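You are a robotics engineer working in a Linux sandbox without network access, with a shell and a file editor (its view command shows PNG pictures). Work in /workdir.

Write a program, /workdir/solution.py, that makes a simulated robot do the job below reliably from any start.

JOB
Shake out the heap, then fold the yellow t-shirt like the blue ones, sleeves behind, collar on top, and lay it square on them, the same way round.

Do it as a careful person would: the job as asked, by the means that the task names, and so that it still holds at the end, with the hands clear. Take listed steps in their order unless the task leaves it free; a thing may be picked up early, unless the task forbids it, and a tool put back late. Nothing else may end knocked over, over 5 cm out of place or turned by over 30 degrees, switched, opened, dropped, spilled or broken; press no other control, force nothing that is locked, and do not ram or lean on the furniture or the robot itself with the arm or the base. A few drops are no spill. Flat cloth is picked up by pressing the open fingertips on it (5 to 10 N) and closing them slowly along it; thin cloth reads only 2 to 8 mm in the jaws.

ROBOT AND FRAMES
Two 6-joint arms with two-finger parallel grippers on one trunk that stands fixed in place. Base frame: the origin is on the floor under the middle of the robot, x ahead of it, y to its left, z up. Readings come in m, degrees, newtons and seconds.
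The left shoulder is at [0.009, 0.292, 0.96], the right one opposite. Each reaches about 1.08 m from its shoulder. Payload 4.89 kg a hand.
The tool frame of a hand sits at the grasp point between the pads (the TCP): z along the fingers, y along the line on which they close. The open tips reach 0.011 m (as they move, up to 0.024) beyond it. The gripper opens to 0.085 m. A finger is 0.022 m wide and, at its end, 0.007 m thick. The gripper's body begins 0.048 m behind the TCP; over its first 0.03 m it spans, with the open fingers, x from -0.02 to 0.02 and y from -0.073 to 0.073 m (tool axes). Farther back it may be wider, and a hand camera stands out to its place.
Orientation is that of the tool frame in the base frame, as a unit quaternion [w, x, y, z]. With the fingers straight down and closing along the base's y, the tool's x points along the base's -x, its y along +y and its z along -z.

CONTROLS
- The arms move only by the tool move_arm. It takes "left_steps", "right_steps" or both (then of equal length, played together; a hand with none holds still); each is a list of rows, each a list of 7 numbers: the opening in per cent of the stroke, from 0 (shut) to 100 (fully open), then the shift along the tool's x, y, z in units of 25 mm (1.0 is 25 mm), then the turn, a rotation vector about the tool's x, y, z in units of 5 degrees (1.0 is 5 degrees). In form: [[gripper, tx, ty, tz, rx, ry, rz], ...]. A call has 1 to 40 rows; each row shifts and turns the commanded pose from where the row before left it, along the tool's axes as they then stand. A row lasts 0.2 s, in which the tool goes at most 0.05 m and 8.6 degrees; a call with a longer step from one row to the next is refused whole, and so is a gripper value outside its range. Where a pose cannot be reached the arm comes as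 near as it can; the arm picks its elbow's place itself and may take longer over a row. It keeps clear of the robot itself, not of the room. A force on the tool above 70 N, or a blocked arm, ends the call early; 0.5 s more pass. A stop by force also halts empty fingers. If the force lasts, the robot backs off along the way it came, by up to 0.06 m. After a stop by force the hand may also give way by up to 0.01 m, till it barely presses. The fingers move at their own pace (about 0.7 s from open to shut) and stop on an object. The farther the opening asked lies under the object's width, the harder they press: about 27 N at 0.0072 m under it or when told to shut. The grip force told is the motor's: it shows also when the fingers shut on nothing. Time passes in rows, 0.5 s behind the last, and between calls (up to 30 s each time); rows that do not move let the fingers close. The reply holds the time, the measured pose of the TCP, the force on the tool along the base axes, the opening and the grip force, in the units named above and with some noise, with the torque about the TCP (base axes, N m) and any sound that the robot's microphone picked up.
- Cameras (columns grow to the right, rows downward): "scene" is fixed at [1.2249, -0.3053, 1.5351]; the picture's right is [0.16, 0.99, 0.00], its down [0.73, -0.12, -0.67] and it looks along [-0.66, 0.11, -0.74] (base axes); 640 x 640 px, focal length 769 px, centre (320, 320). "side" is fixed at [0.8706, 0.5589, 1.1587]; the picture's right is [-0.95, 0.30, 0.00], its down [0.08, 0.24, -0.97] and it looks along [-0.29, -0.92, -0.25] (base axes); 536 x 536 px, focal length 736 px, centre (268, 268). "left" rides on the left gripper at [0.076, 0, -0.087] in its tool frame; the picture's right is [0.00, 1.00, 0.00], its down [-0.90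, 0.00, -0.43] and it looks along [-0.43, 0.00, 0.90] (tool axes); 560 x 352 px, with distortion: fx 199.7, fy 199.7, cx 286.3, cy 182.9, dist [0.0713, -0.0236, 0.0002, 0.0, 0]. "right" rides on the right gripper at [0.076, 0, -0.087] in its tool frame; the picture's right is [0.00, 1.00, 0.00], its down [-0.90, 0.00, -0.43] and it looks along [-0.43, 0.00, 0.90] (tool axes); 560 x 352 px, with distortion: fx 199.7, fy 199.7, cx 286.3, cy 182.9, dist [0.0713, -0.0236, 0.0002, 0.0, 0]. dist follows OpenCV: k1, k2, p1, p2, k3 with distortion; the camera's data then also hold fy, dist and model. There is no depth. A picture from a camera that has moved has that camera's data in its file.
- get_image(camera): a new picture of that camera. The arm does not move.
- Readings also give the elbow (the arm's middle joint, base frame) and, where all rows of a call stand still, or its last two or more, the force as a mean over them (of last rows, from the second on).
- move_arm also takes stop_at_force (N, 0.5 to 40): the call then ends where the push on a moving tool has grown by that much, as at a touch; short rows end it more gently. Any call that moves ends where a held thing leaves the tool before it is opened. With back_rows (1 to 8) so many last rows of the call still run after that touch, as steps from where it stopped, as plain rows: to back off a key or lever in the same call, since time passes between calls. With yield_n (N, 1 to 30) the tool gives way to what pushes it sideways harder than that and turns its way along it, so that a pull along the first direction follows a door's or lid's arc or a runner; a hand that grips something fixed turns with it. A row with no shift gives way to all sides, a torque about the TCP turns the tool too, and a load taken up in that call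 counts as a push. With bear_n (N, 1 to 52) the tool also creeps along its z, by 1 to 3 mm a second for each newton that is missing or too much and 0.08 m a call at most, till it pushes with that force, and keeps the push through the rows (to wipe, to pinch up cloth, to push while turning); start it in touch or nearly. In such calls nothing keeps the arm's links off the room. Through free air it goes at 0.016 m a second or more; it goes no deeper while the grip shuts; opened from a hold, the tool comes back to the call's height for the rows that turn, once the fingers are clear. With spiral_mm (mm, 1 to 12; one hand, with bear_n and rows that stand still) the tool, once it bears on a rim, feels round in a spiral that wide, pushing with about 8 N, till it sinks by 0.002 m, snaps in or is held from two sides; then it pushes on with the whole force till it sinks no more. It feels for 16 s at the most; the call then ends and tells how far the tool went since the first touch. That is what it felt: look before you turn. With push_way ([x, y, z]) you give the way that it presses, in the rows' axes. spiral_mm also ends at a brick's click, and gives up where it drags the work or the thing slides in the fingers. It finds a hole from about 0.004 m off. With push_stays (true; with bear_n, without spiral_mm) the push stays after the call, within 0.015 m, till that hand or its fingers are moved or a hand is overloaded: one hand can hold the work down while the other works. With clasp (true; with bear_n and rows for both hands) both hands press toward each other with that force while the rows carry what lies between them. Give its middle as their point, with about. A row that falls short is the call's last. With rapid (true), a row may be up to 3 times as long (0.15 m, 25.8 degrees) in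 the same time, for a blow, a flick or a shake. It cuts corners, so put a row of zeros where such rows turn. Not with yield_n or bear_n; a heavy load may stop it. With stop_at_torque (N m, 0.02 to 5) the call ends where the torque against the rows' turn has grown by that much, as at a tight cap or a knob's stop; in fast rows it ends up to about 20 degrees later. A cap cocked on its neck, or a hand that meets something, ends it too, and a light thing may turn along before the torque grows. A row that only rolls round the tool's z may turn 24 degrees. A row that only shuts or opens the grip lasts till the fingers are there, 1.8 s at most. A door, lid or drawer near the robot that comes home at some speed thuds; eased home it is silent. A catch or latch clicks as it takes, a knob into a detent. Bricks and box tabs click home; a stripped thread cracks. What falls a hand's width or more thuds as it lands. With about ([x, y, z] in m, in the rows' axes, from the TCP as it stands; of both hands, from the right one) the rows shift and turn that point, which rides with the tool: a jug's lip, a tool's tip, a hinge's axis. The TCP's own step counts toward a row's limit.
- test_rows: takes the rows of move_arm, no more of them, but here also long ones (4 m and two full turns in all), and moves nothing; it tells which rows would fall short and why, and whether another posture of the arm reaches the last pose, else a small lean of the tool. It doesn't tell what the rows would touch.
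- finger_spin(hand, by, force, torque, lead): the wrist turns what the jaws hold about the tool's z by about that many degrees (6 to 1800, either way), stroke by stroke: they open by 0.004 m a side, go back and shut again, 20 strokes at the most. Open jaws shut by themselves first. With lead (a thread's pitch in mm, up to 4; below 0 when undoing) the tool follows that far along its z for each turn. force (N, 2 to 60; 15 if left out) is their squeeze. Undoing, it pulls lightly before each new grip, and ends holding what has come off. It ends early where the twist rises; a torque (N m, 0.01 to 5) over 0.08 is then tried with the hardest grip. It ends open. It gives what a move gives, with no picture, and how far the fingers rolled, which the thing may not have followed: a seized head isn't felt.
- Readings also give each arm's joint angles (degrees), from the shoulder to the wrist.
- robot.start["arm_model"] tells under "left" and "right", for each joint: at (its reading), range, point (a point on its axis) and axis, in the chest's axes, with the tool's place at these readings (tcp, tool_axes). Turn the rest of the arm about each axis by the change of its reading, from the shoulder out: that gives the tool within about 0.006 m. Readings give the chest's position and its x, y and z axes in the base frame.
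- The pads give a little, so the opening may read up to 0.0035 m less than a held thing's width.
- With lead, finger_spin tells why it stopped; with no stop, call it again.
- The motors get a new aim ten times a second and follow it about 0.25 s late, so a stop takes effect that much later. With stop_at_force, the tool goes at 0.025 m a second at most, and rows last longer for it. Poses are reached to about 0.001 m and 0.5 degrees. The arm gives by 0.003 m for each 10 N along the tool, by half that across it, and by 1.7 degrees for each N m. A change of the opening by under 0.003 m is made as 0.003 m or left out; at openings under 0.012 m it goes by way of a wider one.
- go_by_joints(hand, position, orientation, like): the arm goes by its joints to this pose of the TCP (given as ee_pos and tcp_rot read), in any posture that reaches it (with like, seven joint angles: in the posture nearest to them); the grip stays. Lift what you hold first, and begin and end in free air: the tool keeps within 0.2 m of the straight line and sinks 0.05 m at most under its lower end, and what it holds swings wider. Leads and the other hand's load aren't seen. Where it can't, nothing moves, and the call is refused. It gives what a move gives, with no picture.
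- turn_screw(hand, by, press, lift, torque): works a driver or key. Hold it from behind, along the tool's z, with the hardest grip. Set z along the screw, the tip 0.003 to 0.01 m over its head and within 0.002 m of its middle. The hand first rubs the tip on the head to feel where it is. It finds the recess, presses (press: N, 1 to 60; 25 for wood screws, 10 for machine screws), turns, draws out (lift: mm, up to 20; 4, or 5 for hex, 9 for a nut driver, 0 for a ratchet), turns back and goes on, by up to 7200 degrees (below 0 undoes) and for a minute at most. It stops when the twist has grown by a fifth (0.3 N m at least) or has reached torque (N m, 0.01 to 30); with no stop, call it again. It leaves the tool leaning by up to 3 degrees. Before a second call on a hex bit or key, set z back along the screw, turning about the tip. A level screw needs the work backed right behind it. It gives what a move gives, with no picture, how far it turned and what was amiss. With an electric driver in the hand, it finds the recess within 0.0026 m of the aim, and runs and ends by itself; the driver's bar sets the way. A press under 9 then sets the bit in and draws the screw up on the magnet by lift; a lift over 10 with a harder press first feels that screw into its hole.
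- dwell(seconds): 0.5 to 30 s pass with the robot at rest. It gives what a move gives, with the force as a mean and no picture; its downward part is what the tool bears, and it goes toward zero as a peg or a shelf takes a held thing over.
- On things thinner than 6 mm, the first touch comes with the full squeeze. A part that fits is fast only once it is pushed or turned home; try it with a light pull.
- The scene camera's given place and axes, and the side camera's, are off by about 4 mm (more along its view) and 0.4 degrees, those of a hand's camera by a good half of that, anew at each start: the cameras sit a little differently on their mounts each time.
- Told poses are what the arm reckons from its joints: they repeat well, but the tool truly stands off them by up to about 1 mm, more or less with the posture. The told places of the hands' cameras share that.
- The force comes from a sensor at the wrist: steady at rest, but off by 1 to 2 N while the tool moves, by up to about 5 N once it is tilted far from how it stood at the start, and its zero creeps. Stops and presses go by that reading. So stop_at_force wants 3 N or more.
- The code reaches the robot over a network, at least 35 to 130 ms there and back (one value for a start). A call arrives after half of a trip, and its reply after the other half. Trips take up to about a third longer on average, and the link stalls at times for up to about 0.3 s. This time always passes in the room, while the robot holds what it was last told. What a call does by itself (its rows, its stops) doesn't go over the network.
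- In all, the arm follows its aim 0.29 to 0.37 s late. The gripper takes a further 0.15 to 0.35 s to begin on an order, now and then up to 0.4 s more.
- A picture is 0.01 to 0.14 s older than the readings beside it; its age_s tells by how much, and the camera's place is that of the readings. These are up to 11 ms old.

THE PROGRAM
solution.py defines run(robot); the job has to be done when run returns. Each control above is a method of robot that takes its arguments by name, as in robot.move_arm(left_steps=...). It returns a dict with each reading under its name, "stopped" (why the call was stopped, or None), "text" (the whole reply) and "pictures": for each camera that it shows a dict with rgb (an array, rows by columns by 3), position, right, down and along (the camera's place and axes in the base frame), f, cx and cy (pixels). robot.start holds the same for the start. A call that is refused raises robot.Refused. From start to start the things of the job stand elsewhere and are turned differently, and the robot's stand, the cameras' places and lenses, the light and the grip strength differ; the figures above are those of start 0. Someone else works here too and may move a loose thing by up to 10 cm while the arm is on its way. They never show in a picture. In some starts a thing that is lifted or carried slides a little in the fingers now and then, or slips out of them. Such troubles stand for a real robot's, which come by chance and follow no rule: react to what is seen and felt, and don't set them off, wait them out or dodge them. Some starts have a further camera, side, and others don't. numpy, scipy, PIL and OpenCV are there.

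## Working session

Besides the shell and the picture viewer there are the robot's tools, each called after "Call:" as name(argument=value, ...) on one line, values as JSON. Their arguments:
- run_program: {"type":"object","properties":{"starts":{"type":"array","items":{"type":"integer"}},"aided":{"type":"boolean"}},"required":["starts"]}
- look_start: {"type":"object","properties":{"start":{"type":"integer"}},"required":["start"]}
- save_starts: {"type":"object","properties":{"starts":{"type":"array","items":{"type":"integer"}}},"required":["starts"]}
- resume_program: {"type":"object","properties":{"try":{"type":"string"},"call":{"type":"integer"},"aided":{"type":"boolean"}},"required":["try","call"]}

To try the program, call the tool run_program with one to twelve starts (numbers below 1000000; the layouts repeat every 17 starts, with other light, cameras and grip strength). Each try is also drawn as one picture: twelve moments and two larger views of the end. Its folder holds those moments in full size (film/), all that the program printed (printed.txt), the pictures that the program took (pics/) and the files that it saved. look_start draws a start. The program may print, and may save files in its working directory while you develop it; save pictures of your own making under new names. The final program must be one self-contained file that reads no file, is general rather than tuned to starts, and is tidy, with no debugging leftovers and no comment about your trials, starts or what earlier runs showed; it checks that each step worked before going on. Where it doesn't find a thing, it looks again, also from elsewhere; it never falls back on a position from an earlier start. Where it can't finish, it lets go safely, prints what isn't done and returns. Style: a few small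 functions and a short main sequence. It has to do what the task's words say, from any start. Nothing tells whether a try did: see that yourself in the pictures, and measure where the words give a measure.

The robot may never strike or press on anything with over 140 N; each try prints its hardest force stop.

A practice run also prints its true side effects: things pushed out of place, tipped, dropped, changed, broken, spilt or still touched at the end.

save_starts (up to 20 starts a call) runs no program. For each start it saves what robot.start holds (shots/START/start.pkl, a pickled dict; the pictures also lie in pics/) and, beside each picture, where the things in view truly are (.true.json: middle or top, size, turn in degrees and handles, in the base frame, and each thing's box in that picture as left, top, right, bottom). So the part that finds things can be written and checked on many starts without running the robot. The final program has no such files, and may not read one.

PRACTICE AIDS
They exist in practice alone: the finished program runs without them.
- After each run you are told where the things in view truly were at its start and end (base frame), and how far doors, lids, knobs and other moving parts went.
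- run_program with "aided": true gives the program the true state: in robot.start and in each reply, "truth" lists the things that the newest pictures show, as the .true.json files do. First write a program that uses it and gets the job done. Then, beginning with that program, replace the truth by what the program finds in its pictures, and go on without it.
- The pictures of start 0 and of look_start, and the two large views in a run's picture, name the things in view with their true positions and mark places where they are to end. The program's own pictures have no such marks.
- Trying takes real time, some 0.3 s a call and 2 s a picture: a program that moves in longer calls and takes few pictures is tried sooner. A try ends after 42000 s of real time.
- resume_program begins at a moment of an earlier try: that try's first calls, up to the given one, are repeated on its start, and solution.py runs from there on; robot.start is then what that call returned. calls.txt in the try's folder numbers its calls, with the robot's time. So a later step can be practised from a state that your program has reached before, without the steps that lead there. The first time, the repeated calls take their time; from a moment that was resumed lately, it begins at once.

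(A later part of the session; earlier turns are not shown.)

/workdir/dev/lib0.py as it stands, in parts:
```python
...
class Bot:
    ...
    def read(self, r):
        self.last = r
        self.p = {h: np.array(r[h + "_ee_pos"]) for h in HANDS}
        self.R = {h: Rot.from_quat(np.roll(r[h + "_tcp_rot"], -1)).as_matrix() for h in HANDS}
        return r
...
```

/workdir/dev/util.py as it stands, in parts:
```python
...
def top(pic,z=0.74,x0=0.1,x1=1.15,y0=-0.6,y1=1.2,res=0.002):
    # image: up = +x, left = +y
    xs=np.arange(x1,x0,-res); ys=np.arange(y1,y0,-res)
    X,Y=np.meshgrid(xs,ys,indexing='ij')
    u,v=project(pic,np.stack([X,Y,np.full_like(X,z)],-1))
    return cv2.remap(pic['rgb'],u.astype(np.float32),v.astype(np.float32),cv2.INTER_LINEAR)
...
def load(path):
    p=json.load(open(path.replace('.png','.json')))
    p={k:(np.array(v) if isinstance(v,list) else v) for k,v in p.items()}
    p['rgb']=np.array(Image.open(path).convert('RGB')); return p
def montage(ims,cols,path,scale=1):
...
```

View /workdir/pics/a.png

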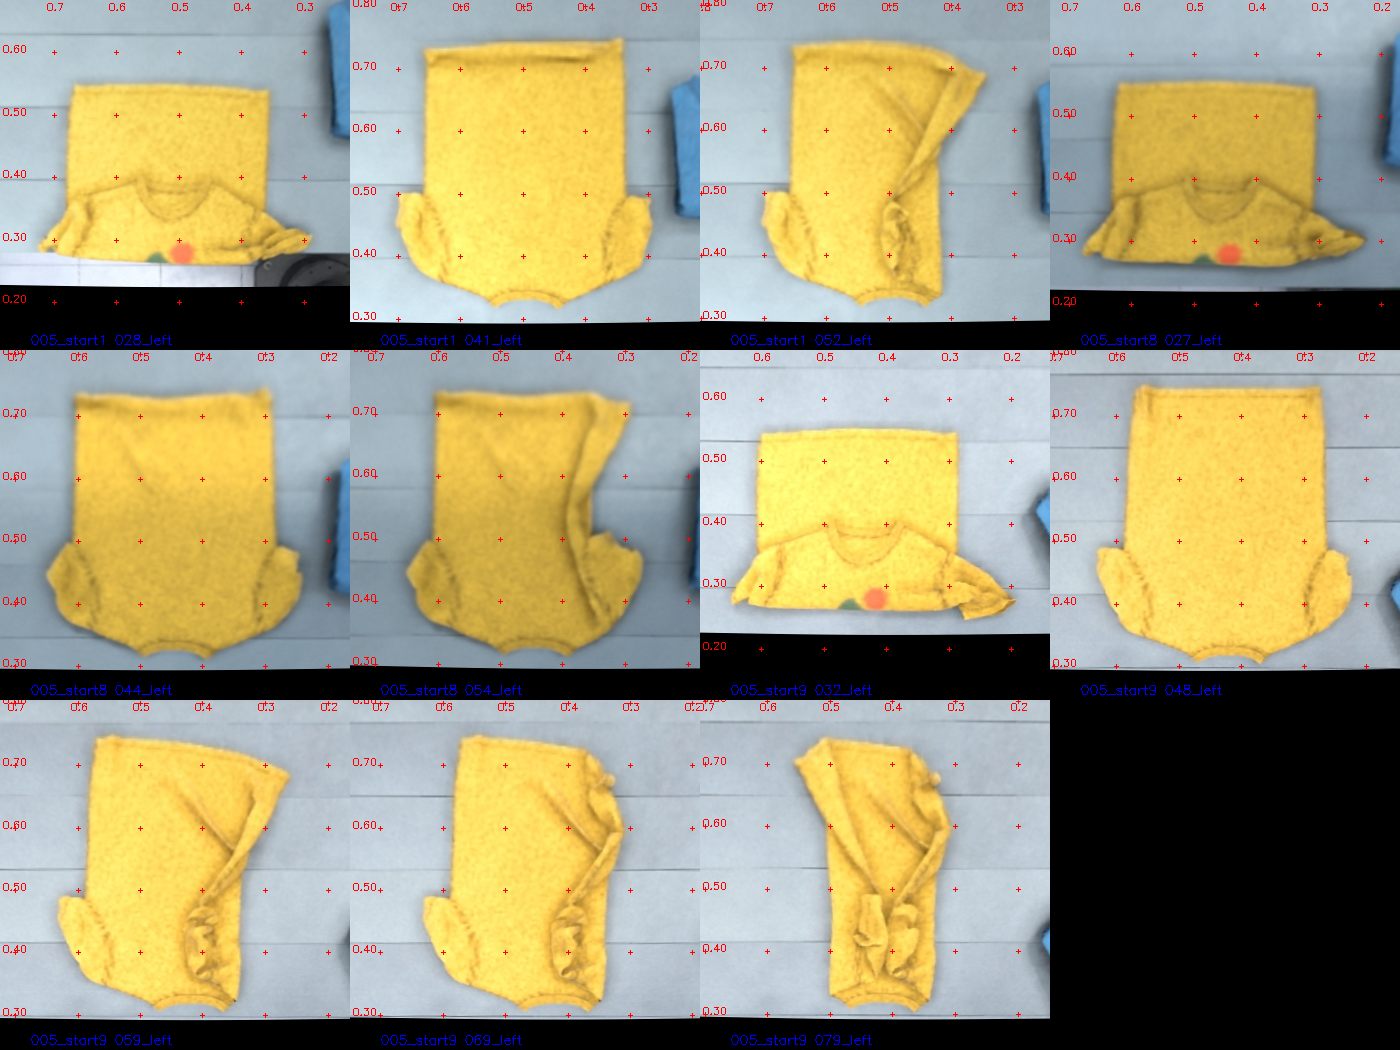

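View /workdir/runs/005_start15/film.png

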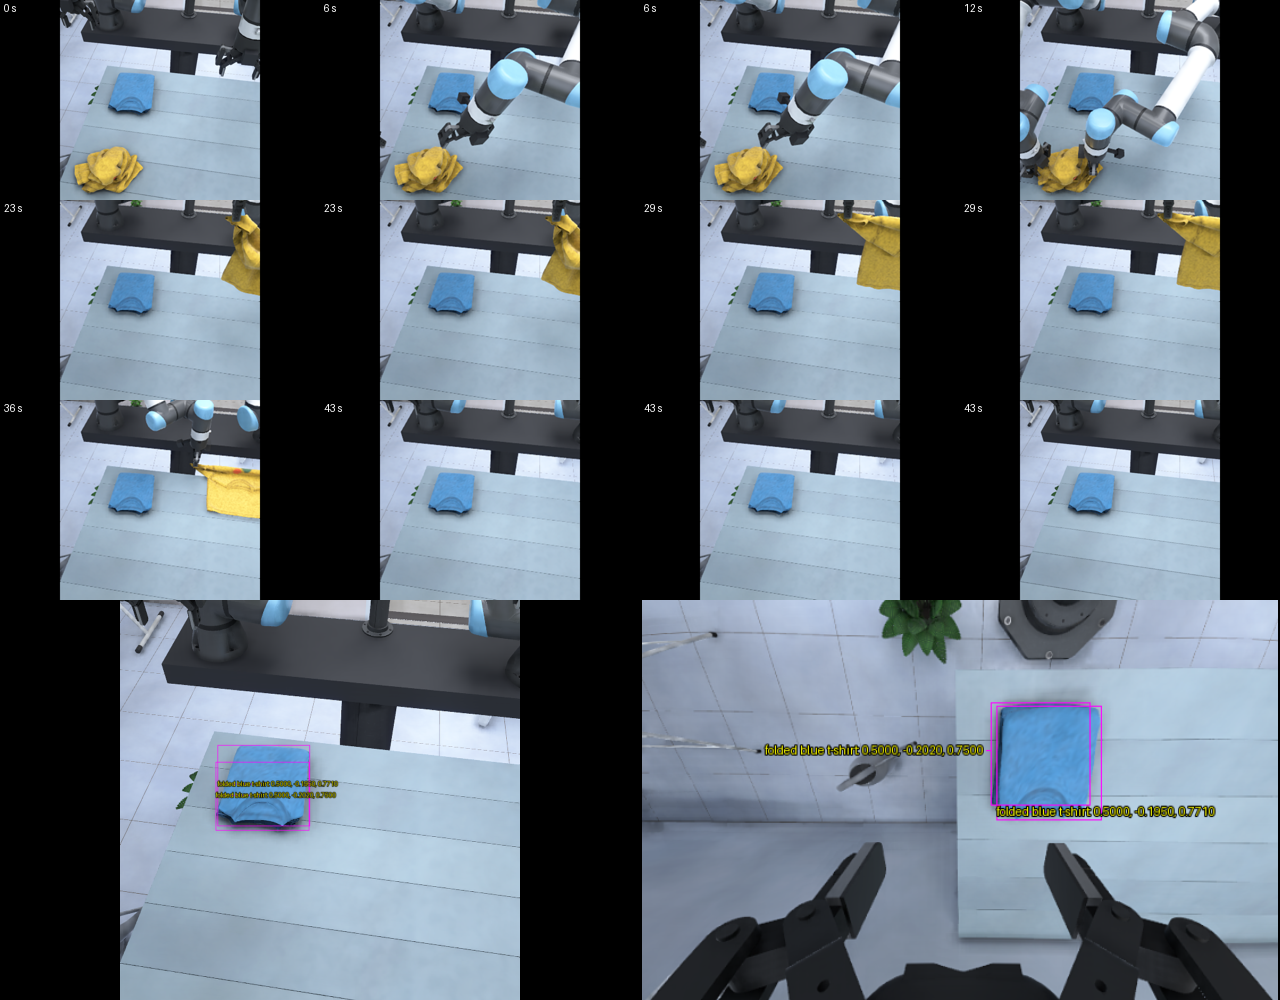

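```bash
cd /workdir/runs; ls 005_start2/film 005_start9/film | tr '\n' ' '; for s in 2 9 1 8; do echo; echo == $s; grep truth 005_start$s/log.txt | tail -n +6 | sed -e "s/.*'top_z'/top/" | cut -c1-220 | uniq; done; grep -n -B2 -A12 "def pinch\|def shut\|def close" ../dev/lib0.py ../dev/exp3.py | head -60
```

```text
005_start2/film: 00_0s.png 01_12s.png 02_29s.png 03_42s.png 04_54s.png 05_70s.png 06_84s.png 07_97s.png 08_113s.png 09_126s.png 10_144s.png 11_155s.png  005_start9/film: 00_0s.png 01_15s.png 02_31s.png 03_45s.png 04_57s.png 05_75s.png 06_82s.png 07_94s.png 08_109s.png 09_124s.png 10_140s.png 11_144s.png 
== 2
top: 0.851, 'own_corners': [[0.599, -0.091, 0.741], [0.67, -0.074, 0.741], [0.738, -0.168, 0.741], [0.613, -0.007, 0.741]], 'lies_open': 0.2, 'neck': [0.763, -0.088, 0.745]}
top: 1.234, 'own_corners': [[0.563, 0.573, 0.95], [0.573, 0.278, 0.959], [0.579, 0.2, 1.221], [0.581, 0.618, 1.21]], 'lies_open': 0.13, 'neck': [0.582, 0.424, 1.115]}
top: 0.776, 'own_corners': [[0.544, 0.585, 0.742], [0.545, 0.272, 0.742], [0.289, 0.198, 0.759], [0.295, 0.606, 0.758]], 'lies_open': 0.65, 'neck': [0.392, 0.418, 0.746]}
top: 1.222, 'own_corners': [[0.29, 0.549, 1.2], [0.287, 0.272, 1.201], [0.292, 0.244, 0.914], [0.257, 0.592, 0.925]], 'lies_open': 0.17, 'neck': [0.262, 0.428, 0.83]}
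top: 0.779, 'own_corners': [[0.744, 0.559, 0.742], [0.737, 0.267, 0.742], [0.443, 0.236, 0.752], [0.435, 0.578, 0.743]], 'lies_open': 0.91, 'neck': [0.316, 0.412, 0.742]}
top: 0.777, 'own_corners': [[0.746, 0.569, 0.742], [0.717, 0.329, 0.758], [0.473, 0.233, 0.752], [0.437, 0.576, 0.742]], 'lies_open': 0.83, 'neck': [0.327, 0.4, 0.742]}
top: 0.779, 'own_corners': [[0.746, 0.569, 0.742], [0.712, 0.308, 0.742], [0.453, 0.371, 0.761], [0.437, 0.576, 0.742]], 'lies_open': 0.72, 'neck': [0.328, 0.399, 0.742]}
top: 0.779, 'own_corners': [[0.748, 0.485, 0.753], [0.712, 0.308, 0.742], [0.453, 0.371, 0.761], [0.451, 0.57, 0.742]], 'lies_open': 0.64, 'neck': [0.328, 0.401, 0.742]}
top: 0.786, 'own_corners': [[0.742, 0.472, 0.762], [0.712, 0.307, 0.742], [0.448, 0.352, 0.765], [0.451, 0.44, 0.76]], 'lies_open': 0.53, 'neck': [0.329, 0.391, 0.742]}

== 9
top: 0.851, 'own_corners': [[0.6, -0.057, 0.741], [0.668, -0.033, 0.741], [0.746, -0.121, 0.741], [0.605, 0.028, 0.741]], 'lies_open': 0.21, 'neck': [0.763, -0.039, 0.745]}
top: 1.235, 'own_corners': [[0.564, 0.587, 0.95], [0.57, 0.29, 0.958], [0.58, 0.213, 1.221], [0.587, 0.638, 1.205]], 'lies_open': 0.13, 'neck': [0.584, 0.435, 1.111]}
top: 0.773, 'own_corners': [[0.546, 0.603, 0.745], [0.546, 0.29, 0.742], [0.278, 0.216, 0.747], [0.302, 0.633, 0.758]], 'lies_open': 0.65, 'neck': [0.396, 0.434, 0.746]}
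top: 1.313, 'own_corners': [[0.295, 0.562, 1.291], [0.285, 0.283, 1.292], [0.271, 0.238, 1.012], [0.261, 0.596, 0.998]], 'lies_open': 0.18, 'neck': [0.251, 0.431, 0.927]}
top: 0.774, 'own_corners': [[0.745, 0.575, 0.743], [0.744, 0.277, 0.742], [0.433, 0.259, 0.75], [0.427, 0.578, 0.741]], 'lies_open': 0.92, 'neck': [0.319, 0.423, 0.742]}
top: 0.784, 'own_corners': [[0.745, 0.575, 0.745], [0.682, 0.263, 0.742], [0.431, 0.406, 0.756], [0.427, 0.578, 0.741]], 'lies_open': 0.74, 'neck': [0.32, 0.421, 0.742]}
top: 0.785, 'own_corners': [[0.746, 0.574, 0.743], [0.679, 0.339, 0.764], [0.431, 0.403, 0.756], [0.427, 0.578, 0.741]], 'lies_open': 0.7, 'neck': [0.32, 0.421, 0.742]}
top: 0.782, 'own_corners': [[0.704, 0.562, 0.749], [0.679, 0.339, 0.764], [0.428, 0.381, 0.752], [0.417, 0.46, 0.753]], 'lies_open': 0.51, 'neck': [0.319, 0.418, 0.742]}
top: 0.782, 'own_corners': [[0.701, 0.565, 0.746], [0.679, 0.339, 0.764], [0.428, 0.381, 0.752], [0.417, 0.46, 0.753]], 'lies_open': 0.51, 'neck': [0.319, 0.418, 0.742]}

== 1
top: 0.851, 'own_corners': [[0.737, 0.081, 0.741], [0.808, 0.096, 0.741], [0.874, 0.0, 0.741], [0.753, 0.165, 0.741]], 'lies_open': 0.21, 'neck': [0.901, 0.079, 0.745]}
top: 1.239, 'own_corners': [[0.566, 0.657, 0.95], [0.569, 0.359, 0.964], [0.578, 0.3, 1.207], [0.582, 0.705, 1.216]], 'lies_open': 0.13, 'neck': [0.577, 0.511, 1.115]}
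top: 0.779, 'own_corners': [[0.55, 0.671, 0.745], [0.541, 0.357, 0.742], [0.303, 0.307, 0.746], [0.298, 0.703, 0.759]], 'lies_open': 0.64, 'neck': [0.393, 0.512, 0.746]}
top: 1.223, 'own_corners': [[0.283, 0.655, 1.208], [0.284, 0.35, 1.21], [0.309, 0.354, 0.884], [0.259, 0.666, 0.912]], 'lies_open': 0.13, 'neck': [0.26, 0.502, 0.82]}
top: 0.772, 'own_corners': [[0.736, 0.657, 0.743], [0.747, 0.343, 0.749], [0.447, 0.331, 0.741], [0.449, 0.666, 0.748]], 'lies_open': 0.92, 'neck': [0.332, 0.498, 0.742]}
top: 0.777, 'own_corners': [[0.737, 0.656, 0.743], [0.686, 0.347, 0.751], [0.446, 0.482, 0.76], [0.449, 0.666, 0.748]], 'lies_open': 0.72, 'neck': [0.332, 0.497, 0.742]}
top: 0.774, 'own_corners': [[0.736, 0.656, 0.743], [0.697, 0.344, 0.742], [0.448, 0.478, 0.76], [0.449, 0.666, 0.748]], 'lies_open': 0.72, 'neck': [0.332, 0.497, 0.742]}

== 8
top: 0.851, 'own_corners': [[0.664, 0.084, 0.741], [0.737, 0.084, 0.741], [0.781, -0.024, 0.741], [0.697, 0.162, 0.741]], 'lies_open': 0.21, 'neck': [0.824, 0.048, 0.745]}
top: 1.235, 'own_corners': [[0.569, 0.605, 0.949], [0.572, 0.309, 0.959], [0.578, 0.239, 1.206], [0.586, 0.652, 1.213]], 'lies_open': 0.14, 'neck': [0.579, 0.454, 1.112]}
top: 0.778, 'own_corners': [[0.553, 0.619, 0.746], [0.548, 0.308, 0.745], [0.308, 0.246, 0.744], [0.3, 0.648, 0.766]], 'lies_open': 0.63, 'neck': [0.397, 0.455, 0.746]}
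top: 1.314, 'own_corners': [[0.281, 0.604, 1.294], [0.279, 0.303, 1.283], [0.282, 0.26, 0.975], [0.251, 0.618, 1.002]], 'lies_open': 0.14, 'neck': [0.256, 0.454, 0.907]}
top: 0.775, 'own_corners': [[0.735, 0.599, 0.742], [0.746, 0.3, 0.742], [0.436, 0.273, 0.741], [0.444, 0.608, 0.748]], 'lies_open': 0.87, 'neck': [0.329, 0.444, 0.742]}
top: 0.775, 'own_corners': [[0.735, 0.599, 0.742], [0.715, 0.293, 0.742], [0.461, 0.283, 0.745], [0.444, 0.608, 0.748]], 'lies_open': 0.77, 'neck': [0.329, 0.444, 0.742]}
top: 0.775, 'own_corners': [[0.735, 0.599, 0.742], [0.715, 0.293, 0.742], [0.46, 0.284, 0.743], [0.444, 0.608, 0.748]], 'lies_open': 0.77, 'neck': [0.329, 0.444, 0.742]}
```

```bash
cd /workdir/dev; python3 - <<'E'
from util import *
import glob
fs=sorted(glob.glob('../runs/005_start2/film/*.png')+glob.glob('../runs/005_start2/film/*.jpg'))
print([(f[-14:],Image.open(f).size) for f in fs])
ims=[np.array(Image.open(fs[k]).convert('RGB'))[200:500,380:640] for k in (6,7,9,11)]
montage(ims,4,'../pics/a.png',1.5)
E
```

```text
[('film/00_0s.png', (640, 400)), ('ilm/01_12s.png', (640, 400)), ('ilm/02_29s.png', (640, 400)), ('ilm/03_42s.png', (640, 400)), ('ilm/04_54s.png', (640, 400)), ('ilm/05_70s.png', (640, 400)), ('ilm/06_84s.png', (640, 400)), ('ilm/07_97s.png', (640, 400)), ('lm/08_113s.png', (640, 400)), ('lm/09_126s.png', (640, 400)), ('lm/10_144s.png', (640, 400)), ('lm/11_155s.png', (640, 400))]
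```

View /workdir/pics/a.png

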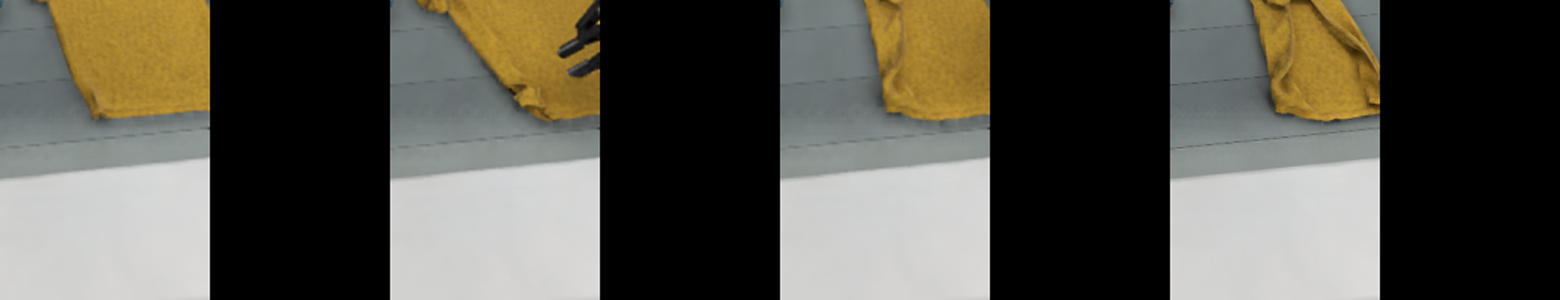

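```bash
cd /workdir/dev; python3 - <<'E'
from util import *
import glob
ims=[]
for r,ks in (('005_start2',(3,5,6,9,11)),('005_start9',(3,6,8,9,11))):
    fs=sorted(glob.glob(f'../runs/{r}/film/*.png'))
    ims+=[np.array(Image.open(fs[k]).convert('RGB'))[(0 if k==5 else 100):(130 if k==5 else 230),400:520] for k in ks]
montage(ims,5,'../pics/a.png',2.6)
E
R=0.24 python3 tops.py ../pics/b.png 2 0.0007 005_start9:48 005_start1:41
```

```text
(no output)
```

View /workdir/pics/a.png

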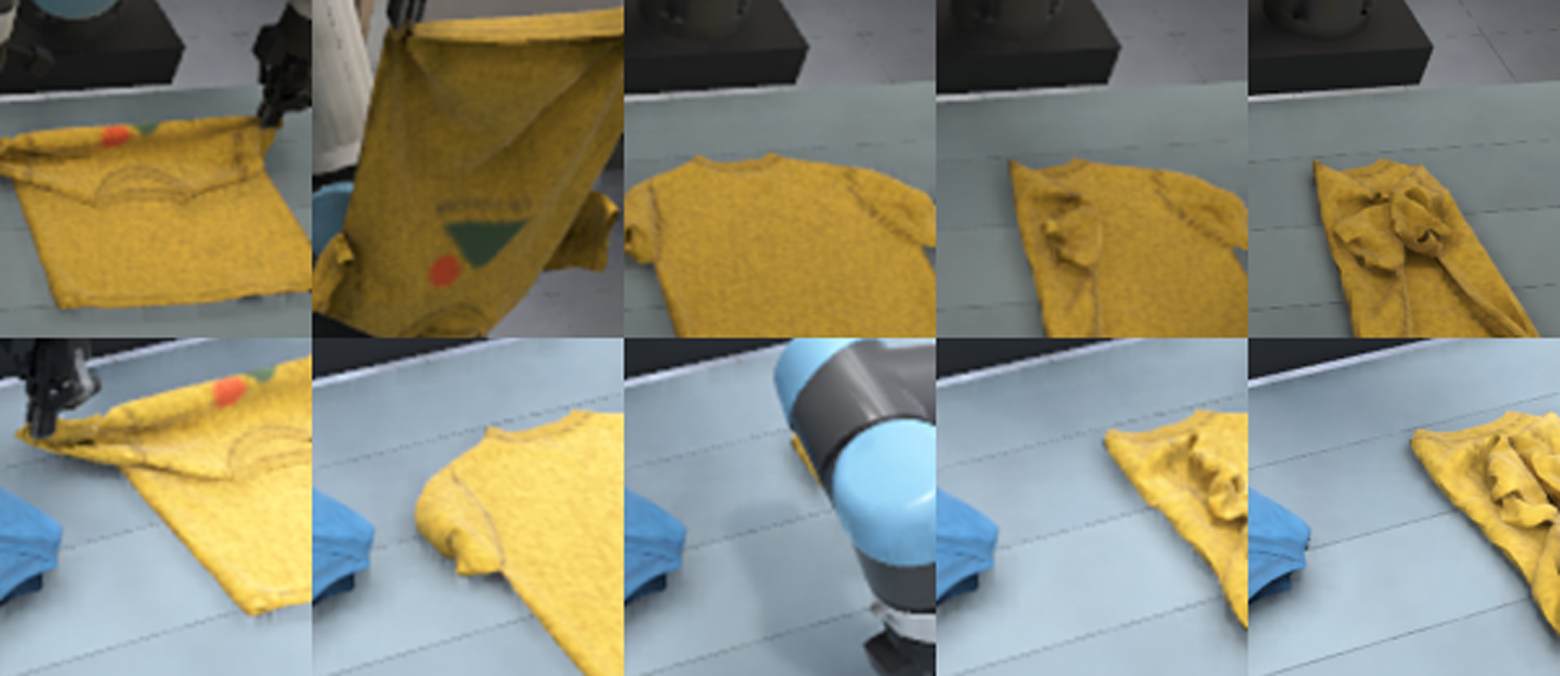

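View /workdir/pics/b.png

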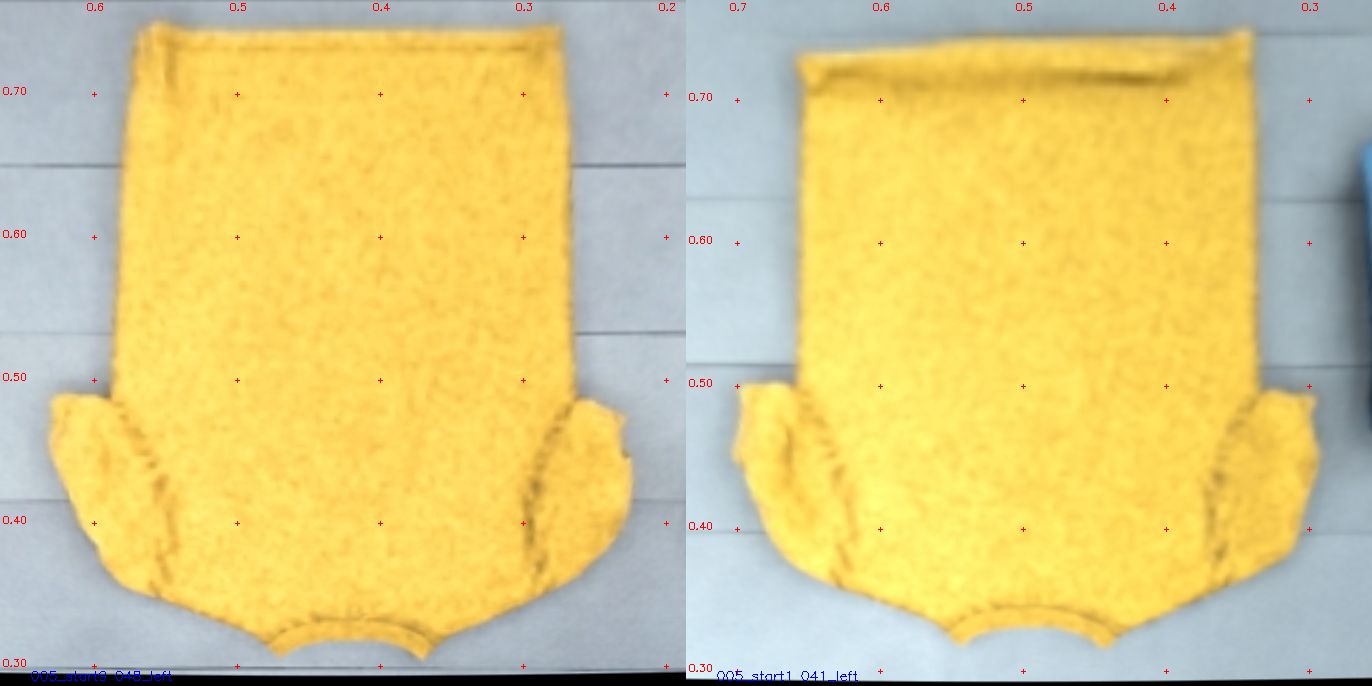

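```bash
cd /workdir/dev; cat > evalpile.py <<'E'
import glob,json,numpy as np,os,sys
from util import *
mod={}; exec(open('core.py').read()+open('vision.py').read(),mod)
ims=[]
for d in sorted(glob.glob('../runs/005_start*')):
    n=int(d.split('start')[1])%17
    th=[t for t in json.load(open(f'../shots/{n}/pics/000_scene.true.json'))['things'] if 'blue' in t['name']]
    t=max(th,key=lambda t:t['centre'][2])
    for f in sorted(glob.glob(d+'/pics/00[2-9]_*.png')):
        p=load(f); r=mod['pile_in'](p)
        if r:
            a=mod['toward'](t['yaw']+90); e=r['middle']-t['centre'][:2]
            print(n,os.path.basename(f),'cam',np.round(p['position']-t['centre'],2),'err u,v',np.round([e@a*1e3,e@mod['left_of'](a)*1e3]),'ang',round(mod['wrap'](mod['heading'](r['along'])-t['yaw']-90),1),'size',round(r['length'],3),round(r['width'],3),np.round(r['ends'],1))
            c=t['centre']; box=(c[0]-.17,c[0]+.17,c[1]-.17,c[1]+.17); im=top(p,0.781,*box,0.001)
            s=t['size']; P=np.array([(1,1),(1,-1),(-1,-1),(-1,1)])*[.229/2,.189/2]@np.array([a,mod['left_of'](a)])
            cv2.polylines(im,[np.rint(np.c_[170-P[:,1]*1e3,170-P[:,0]*1e3]).astype(np.int32)],True,(255,0,0),1); ims.append(im)
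print(t)
montage(ims[:12],4,'../pics/a.png')
E
python3 evalpile.py
```

```text
0 002_left.png cam [-0.03  0.45  0.55] err u,v [-6.  8.] ang 0.3 size 0.213 0.181 [0.7 1.5]
0 003_right.png cam [-0.03  0.    0.55] err u,v [-7. -5.] ang 1.0 size 0.218 0.182 [1.8 0.8]
1 002_left.png cam [-0.03  0.12  0.55] err u,v [-6. -3.] ang 0.5 size 0.216 0.177 [2.1 1. ]
1 003_right.png cam [-0.03 -0.33  0.55] err u,v [-10. -13.] ang -2.0 size 0.217 0.2 [2.1 1. ]
10 002_left.png cam [0.07 0.53 0.55] err u,v [-6.  1.] ang -0.6 size 0.213 0.189 [0.8 1.9]
12 003_right.png cam [ 0.03 -0.39  0.55] err u,v [ -6. -10.] ang -1.6 size 0.216 0.202 [1.9 1. ]
15 002_left.png cam [0.05 0.5  0.55] err u,v [-4.  5.] ang 0.9 size 0.219 0.194 [2. 1.]
15 003_right.png cam [0.05 0.05 0.55] err u,v [-4. -2.] ang 0.5 size 0.215 0.182 [2.3 1. ]
16 002_left.png cam [-0.01  0.03  0.55] err u,v [-4.  1.] ang -0.2 size 0.217 0.182 [2.  0.8]
16 003_right.png cam [-0.01 -0.41  0.55] err u,v [ -5. -13.] ang -3.6 size 0.221 0.205 [1.5 0.7]
2 006_right.png cam [-0.02 -0.01  0.39] err u,v [-7. -4.] ang 0.2 size 0.211 0.178 [2.2 1. ]
4 002_left.png cam [0.08 0.32 0.55] err u,v [2. 2.] ang 0.1 size 0.212 0.176 [2.3 1.1]
5 003_right.png cam [ 0.05 -0.32  0.55] err u,v [-8. -9.] ang 0.3 size 0.215 0.195 [1.3 0.6]
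7 006_right.png cam [-0.01  0.    0.39] err u,v [ 0. -2.] ang 0.4 size 0.214 0.181 [1.  2.5]
8 002_left.png cam [0.02 0.19 0.55] err u,v [-6.  2.] ang 1.5 size 0.219 0.179 [0.7 1.8]
8 003_right.png cam [ 0.02 -0.26  0.55] err u,v [ -6. -13.] ang 1.1 size 0.215 0.197 [0.7 1.7]
9 008_right.png cam [-0.03 -0.    0.39] err u,v [-7. -1.] ang -0.3 size 0.214 0.18 [2.5 1. ]
{'name': 'folded blue t-shirt', 'centre': [0.381, 0.062, 0.771], 'size': [0.189, 0.229, 0.021], 'yaw': -66.0, 'tilt': 0, 'foot_top_z': [0.761, 0.782], 'box': [303, 220, 487, 350]}
```

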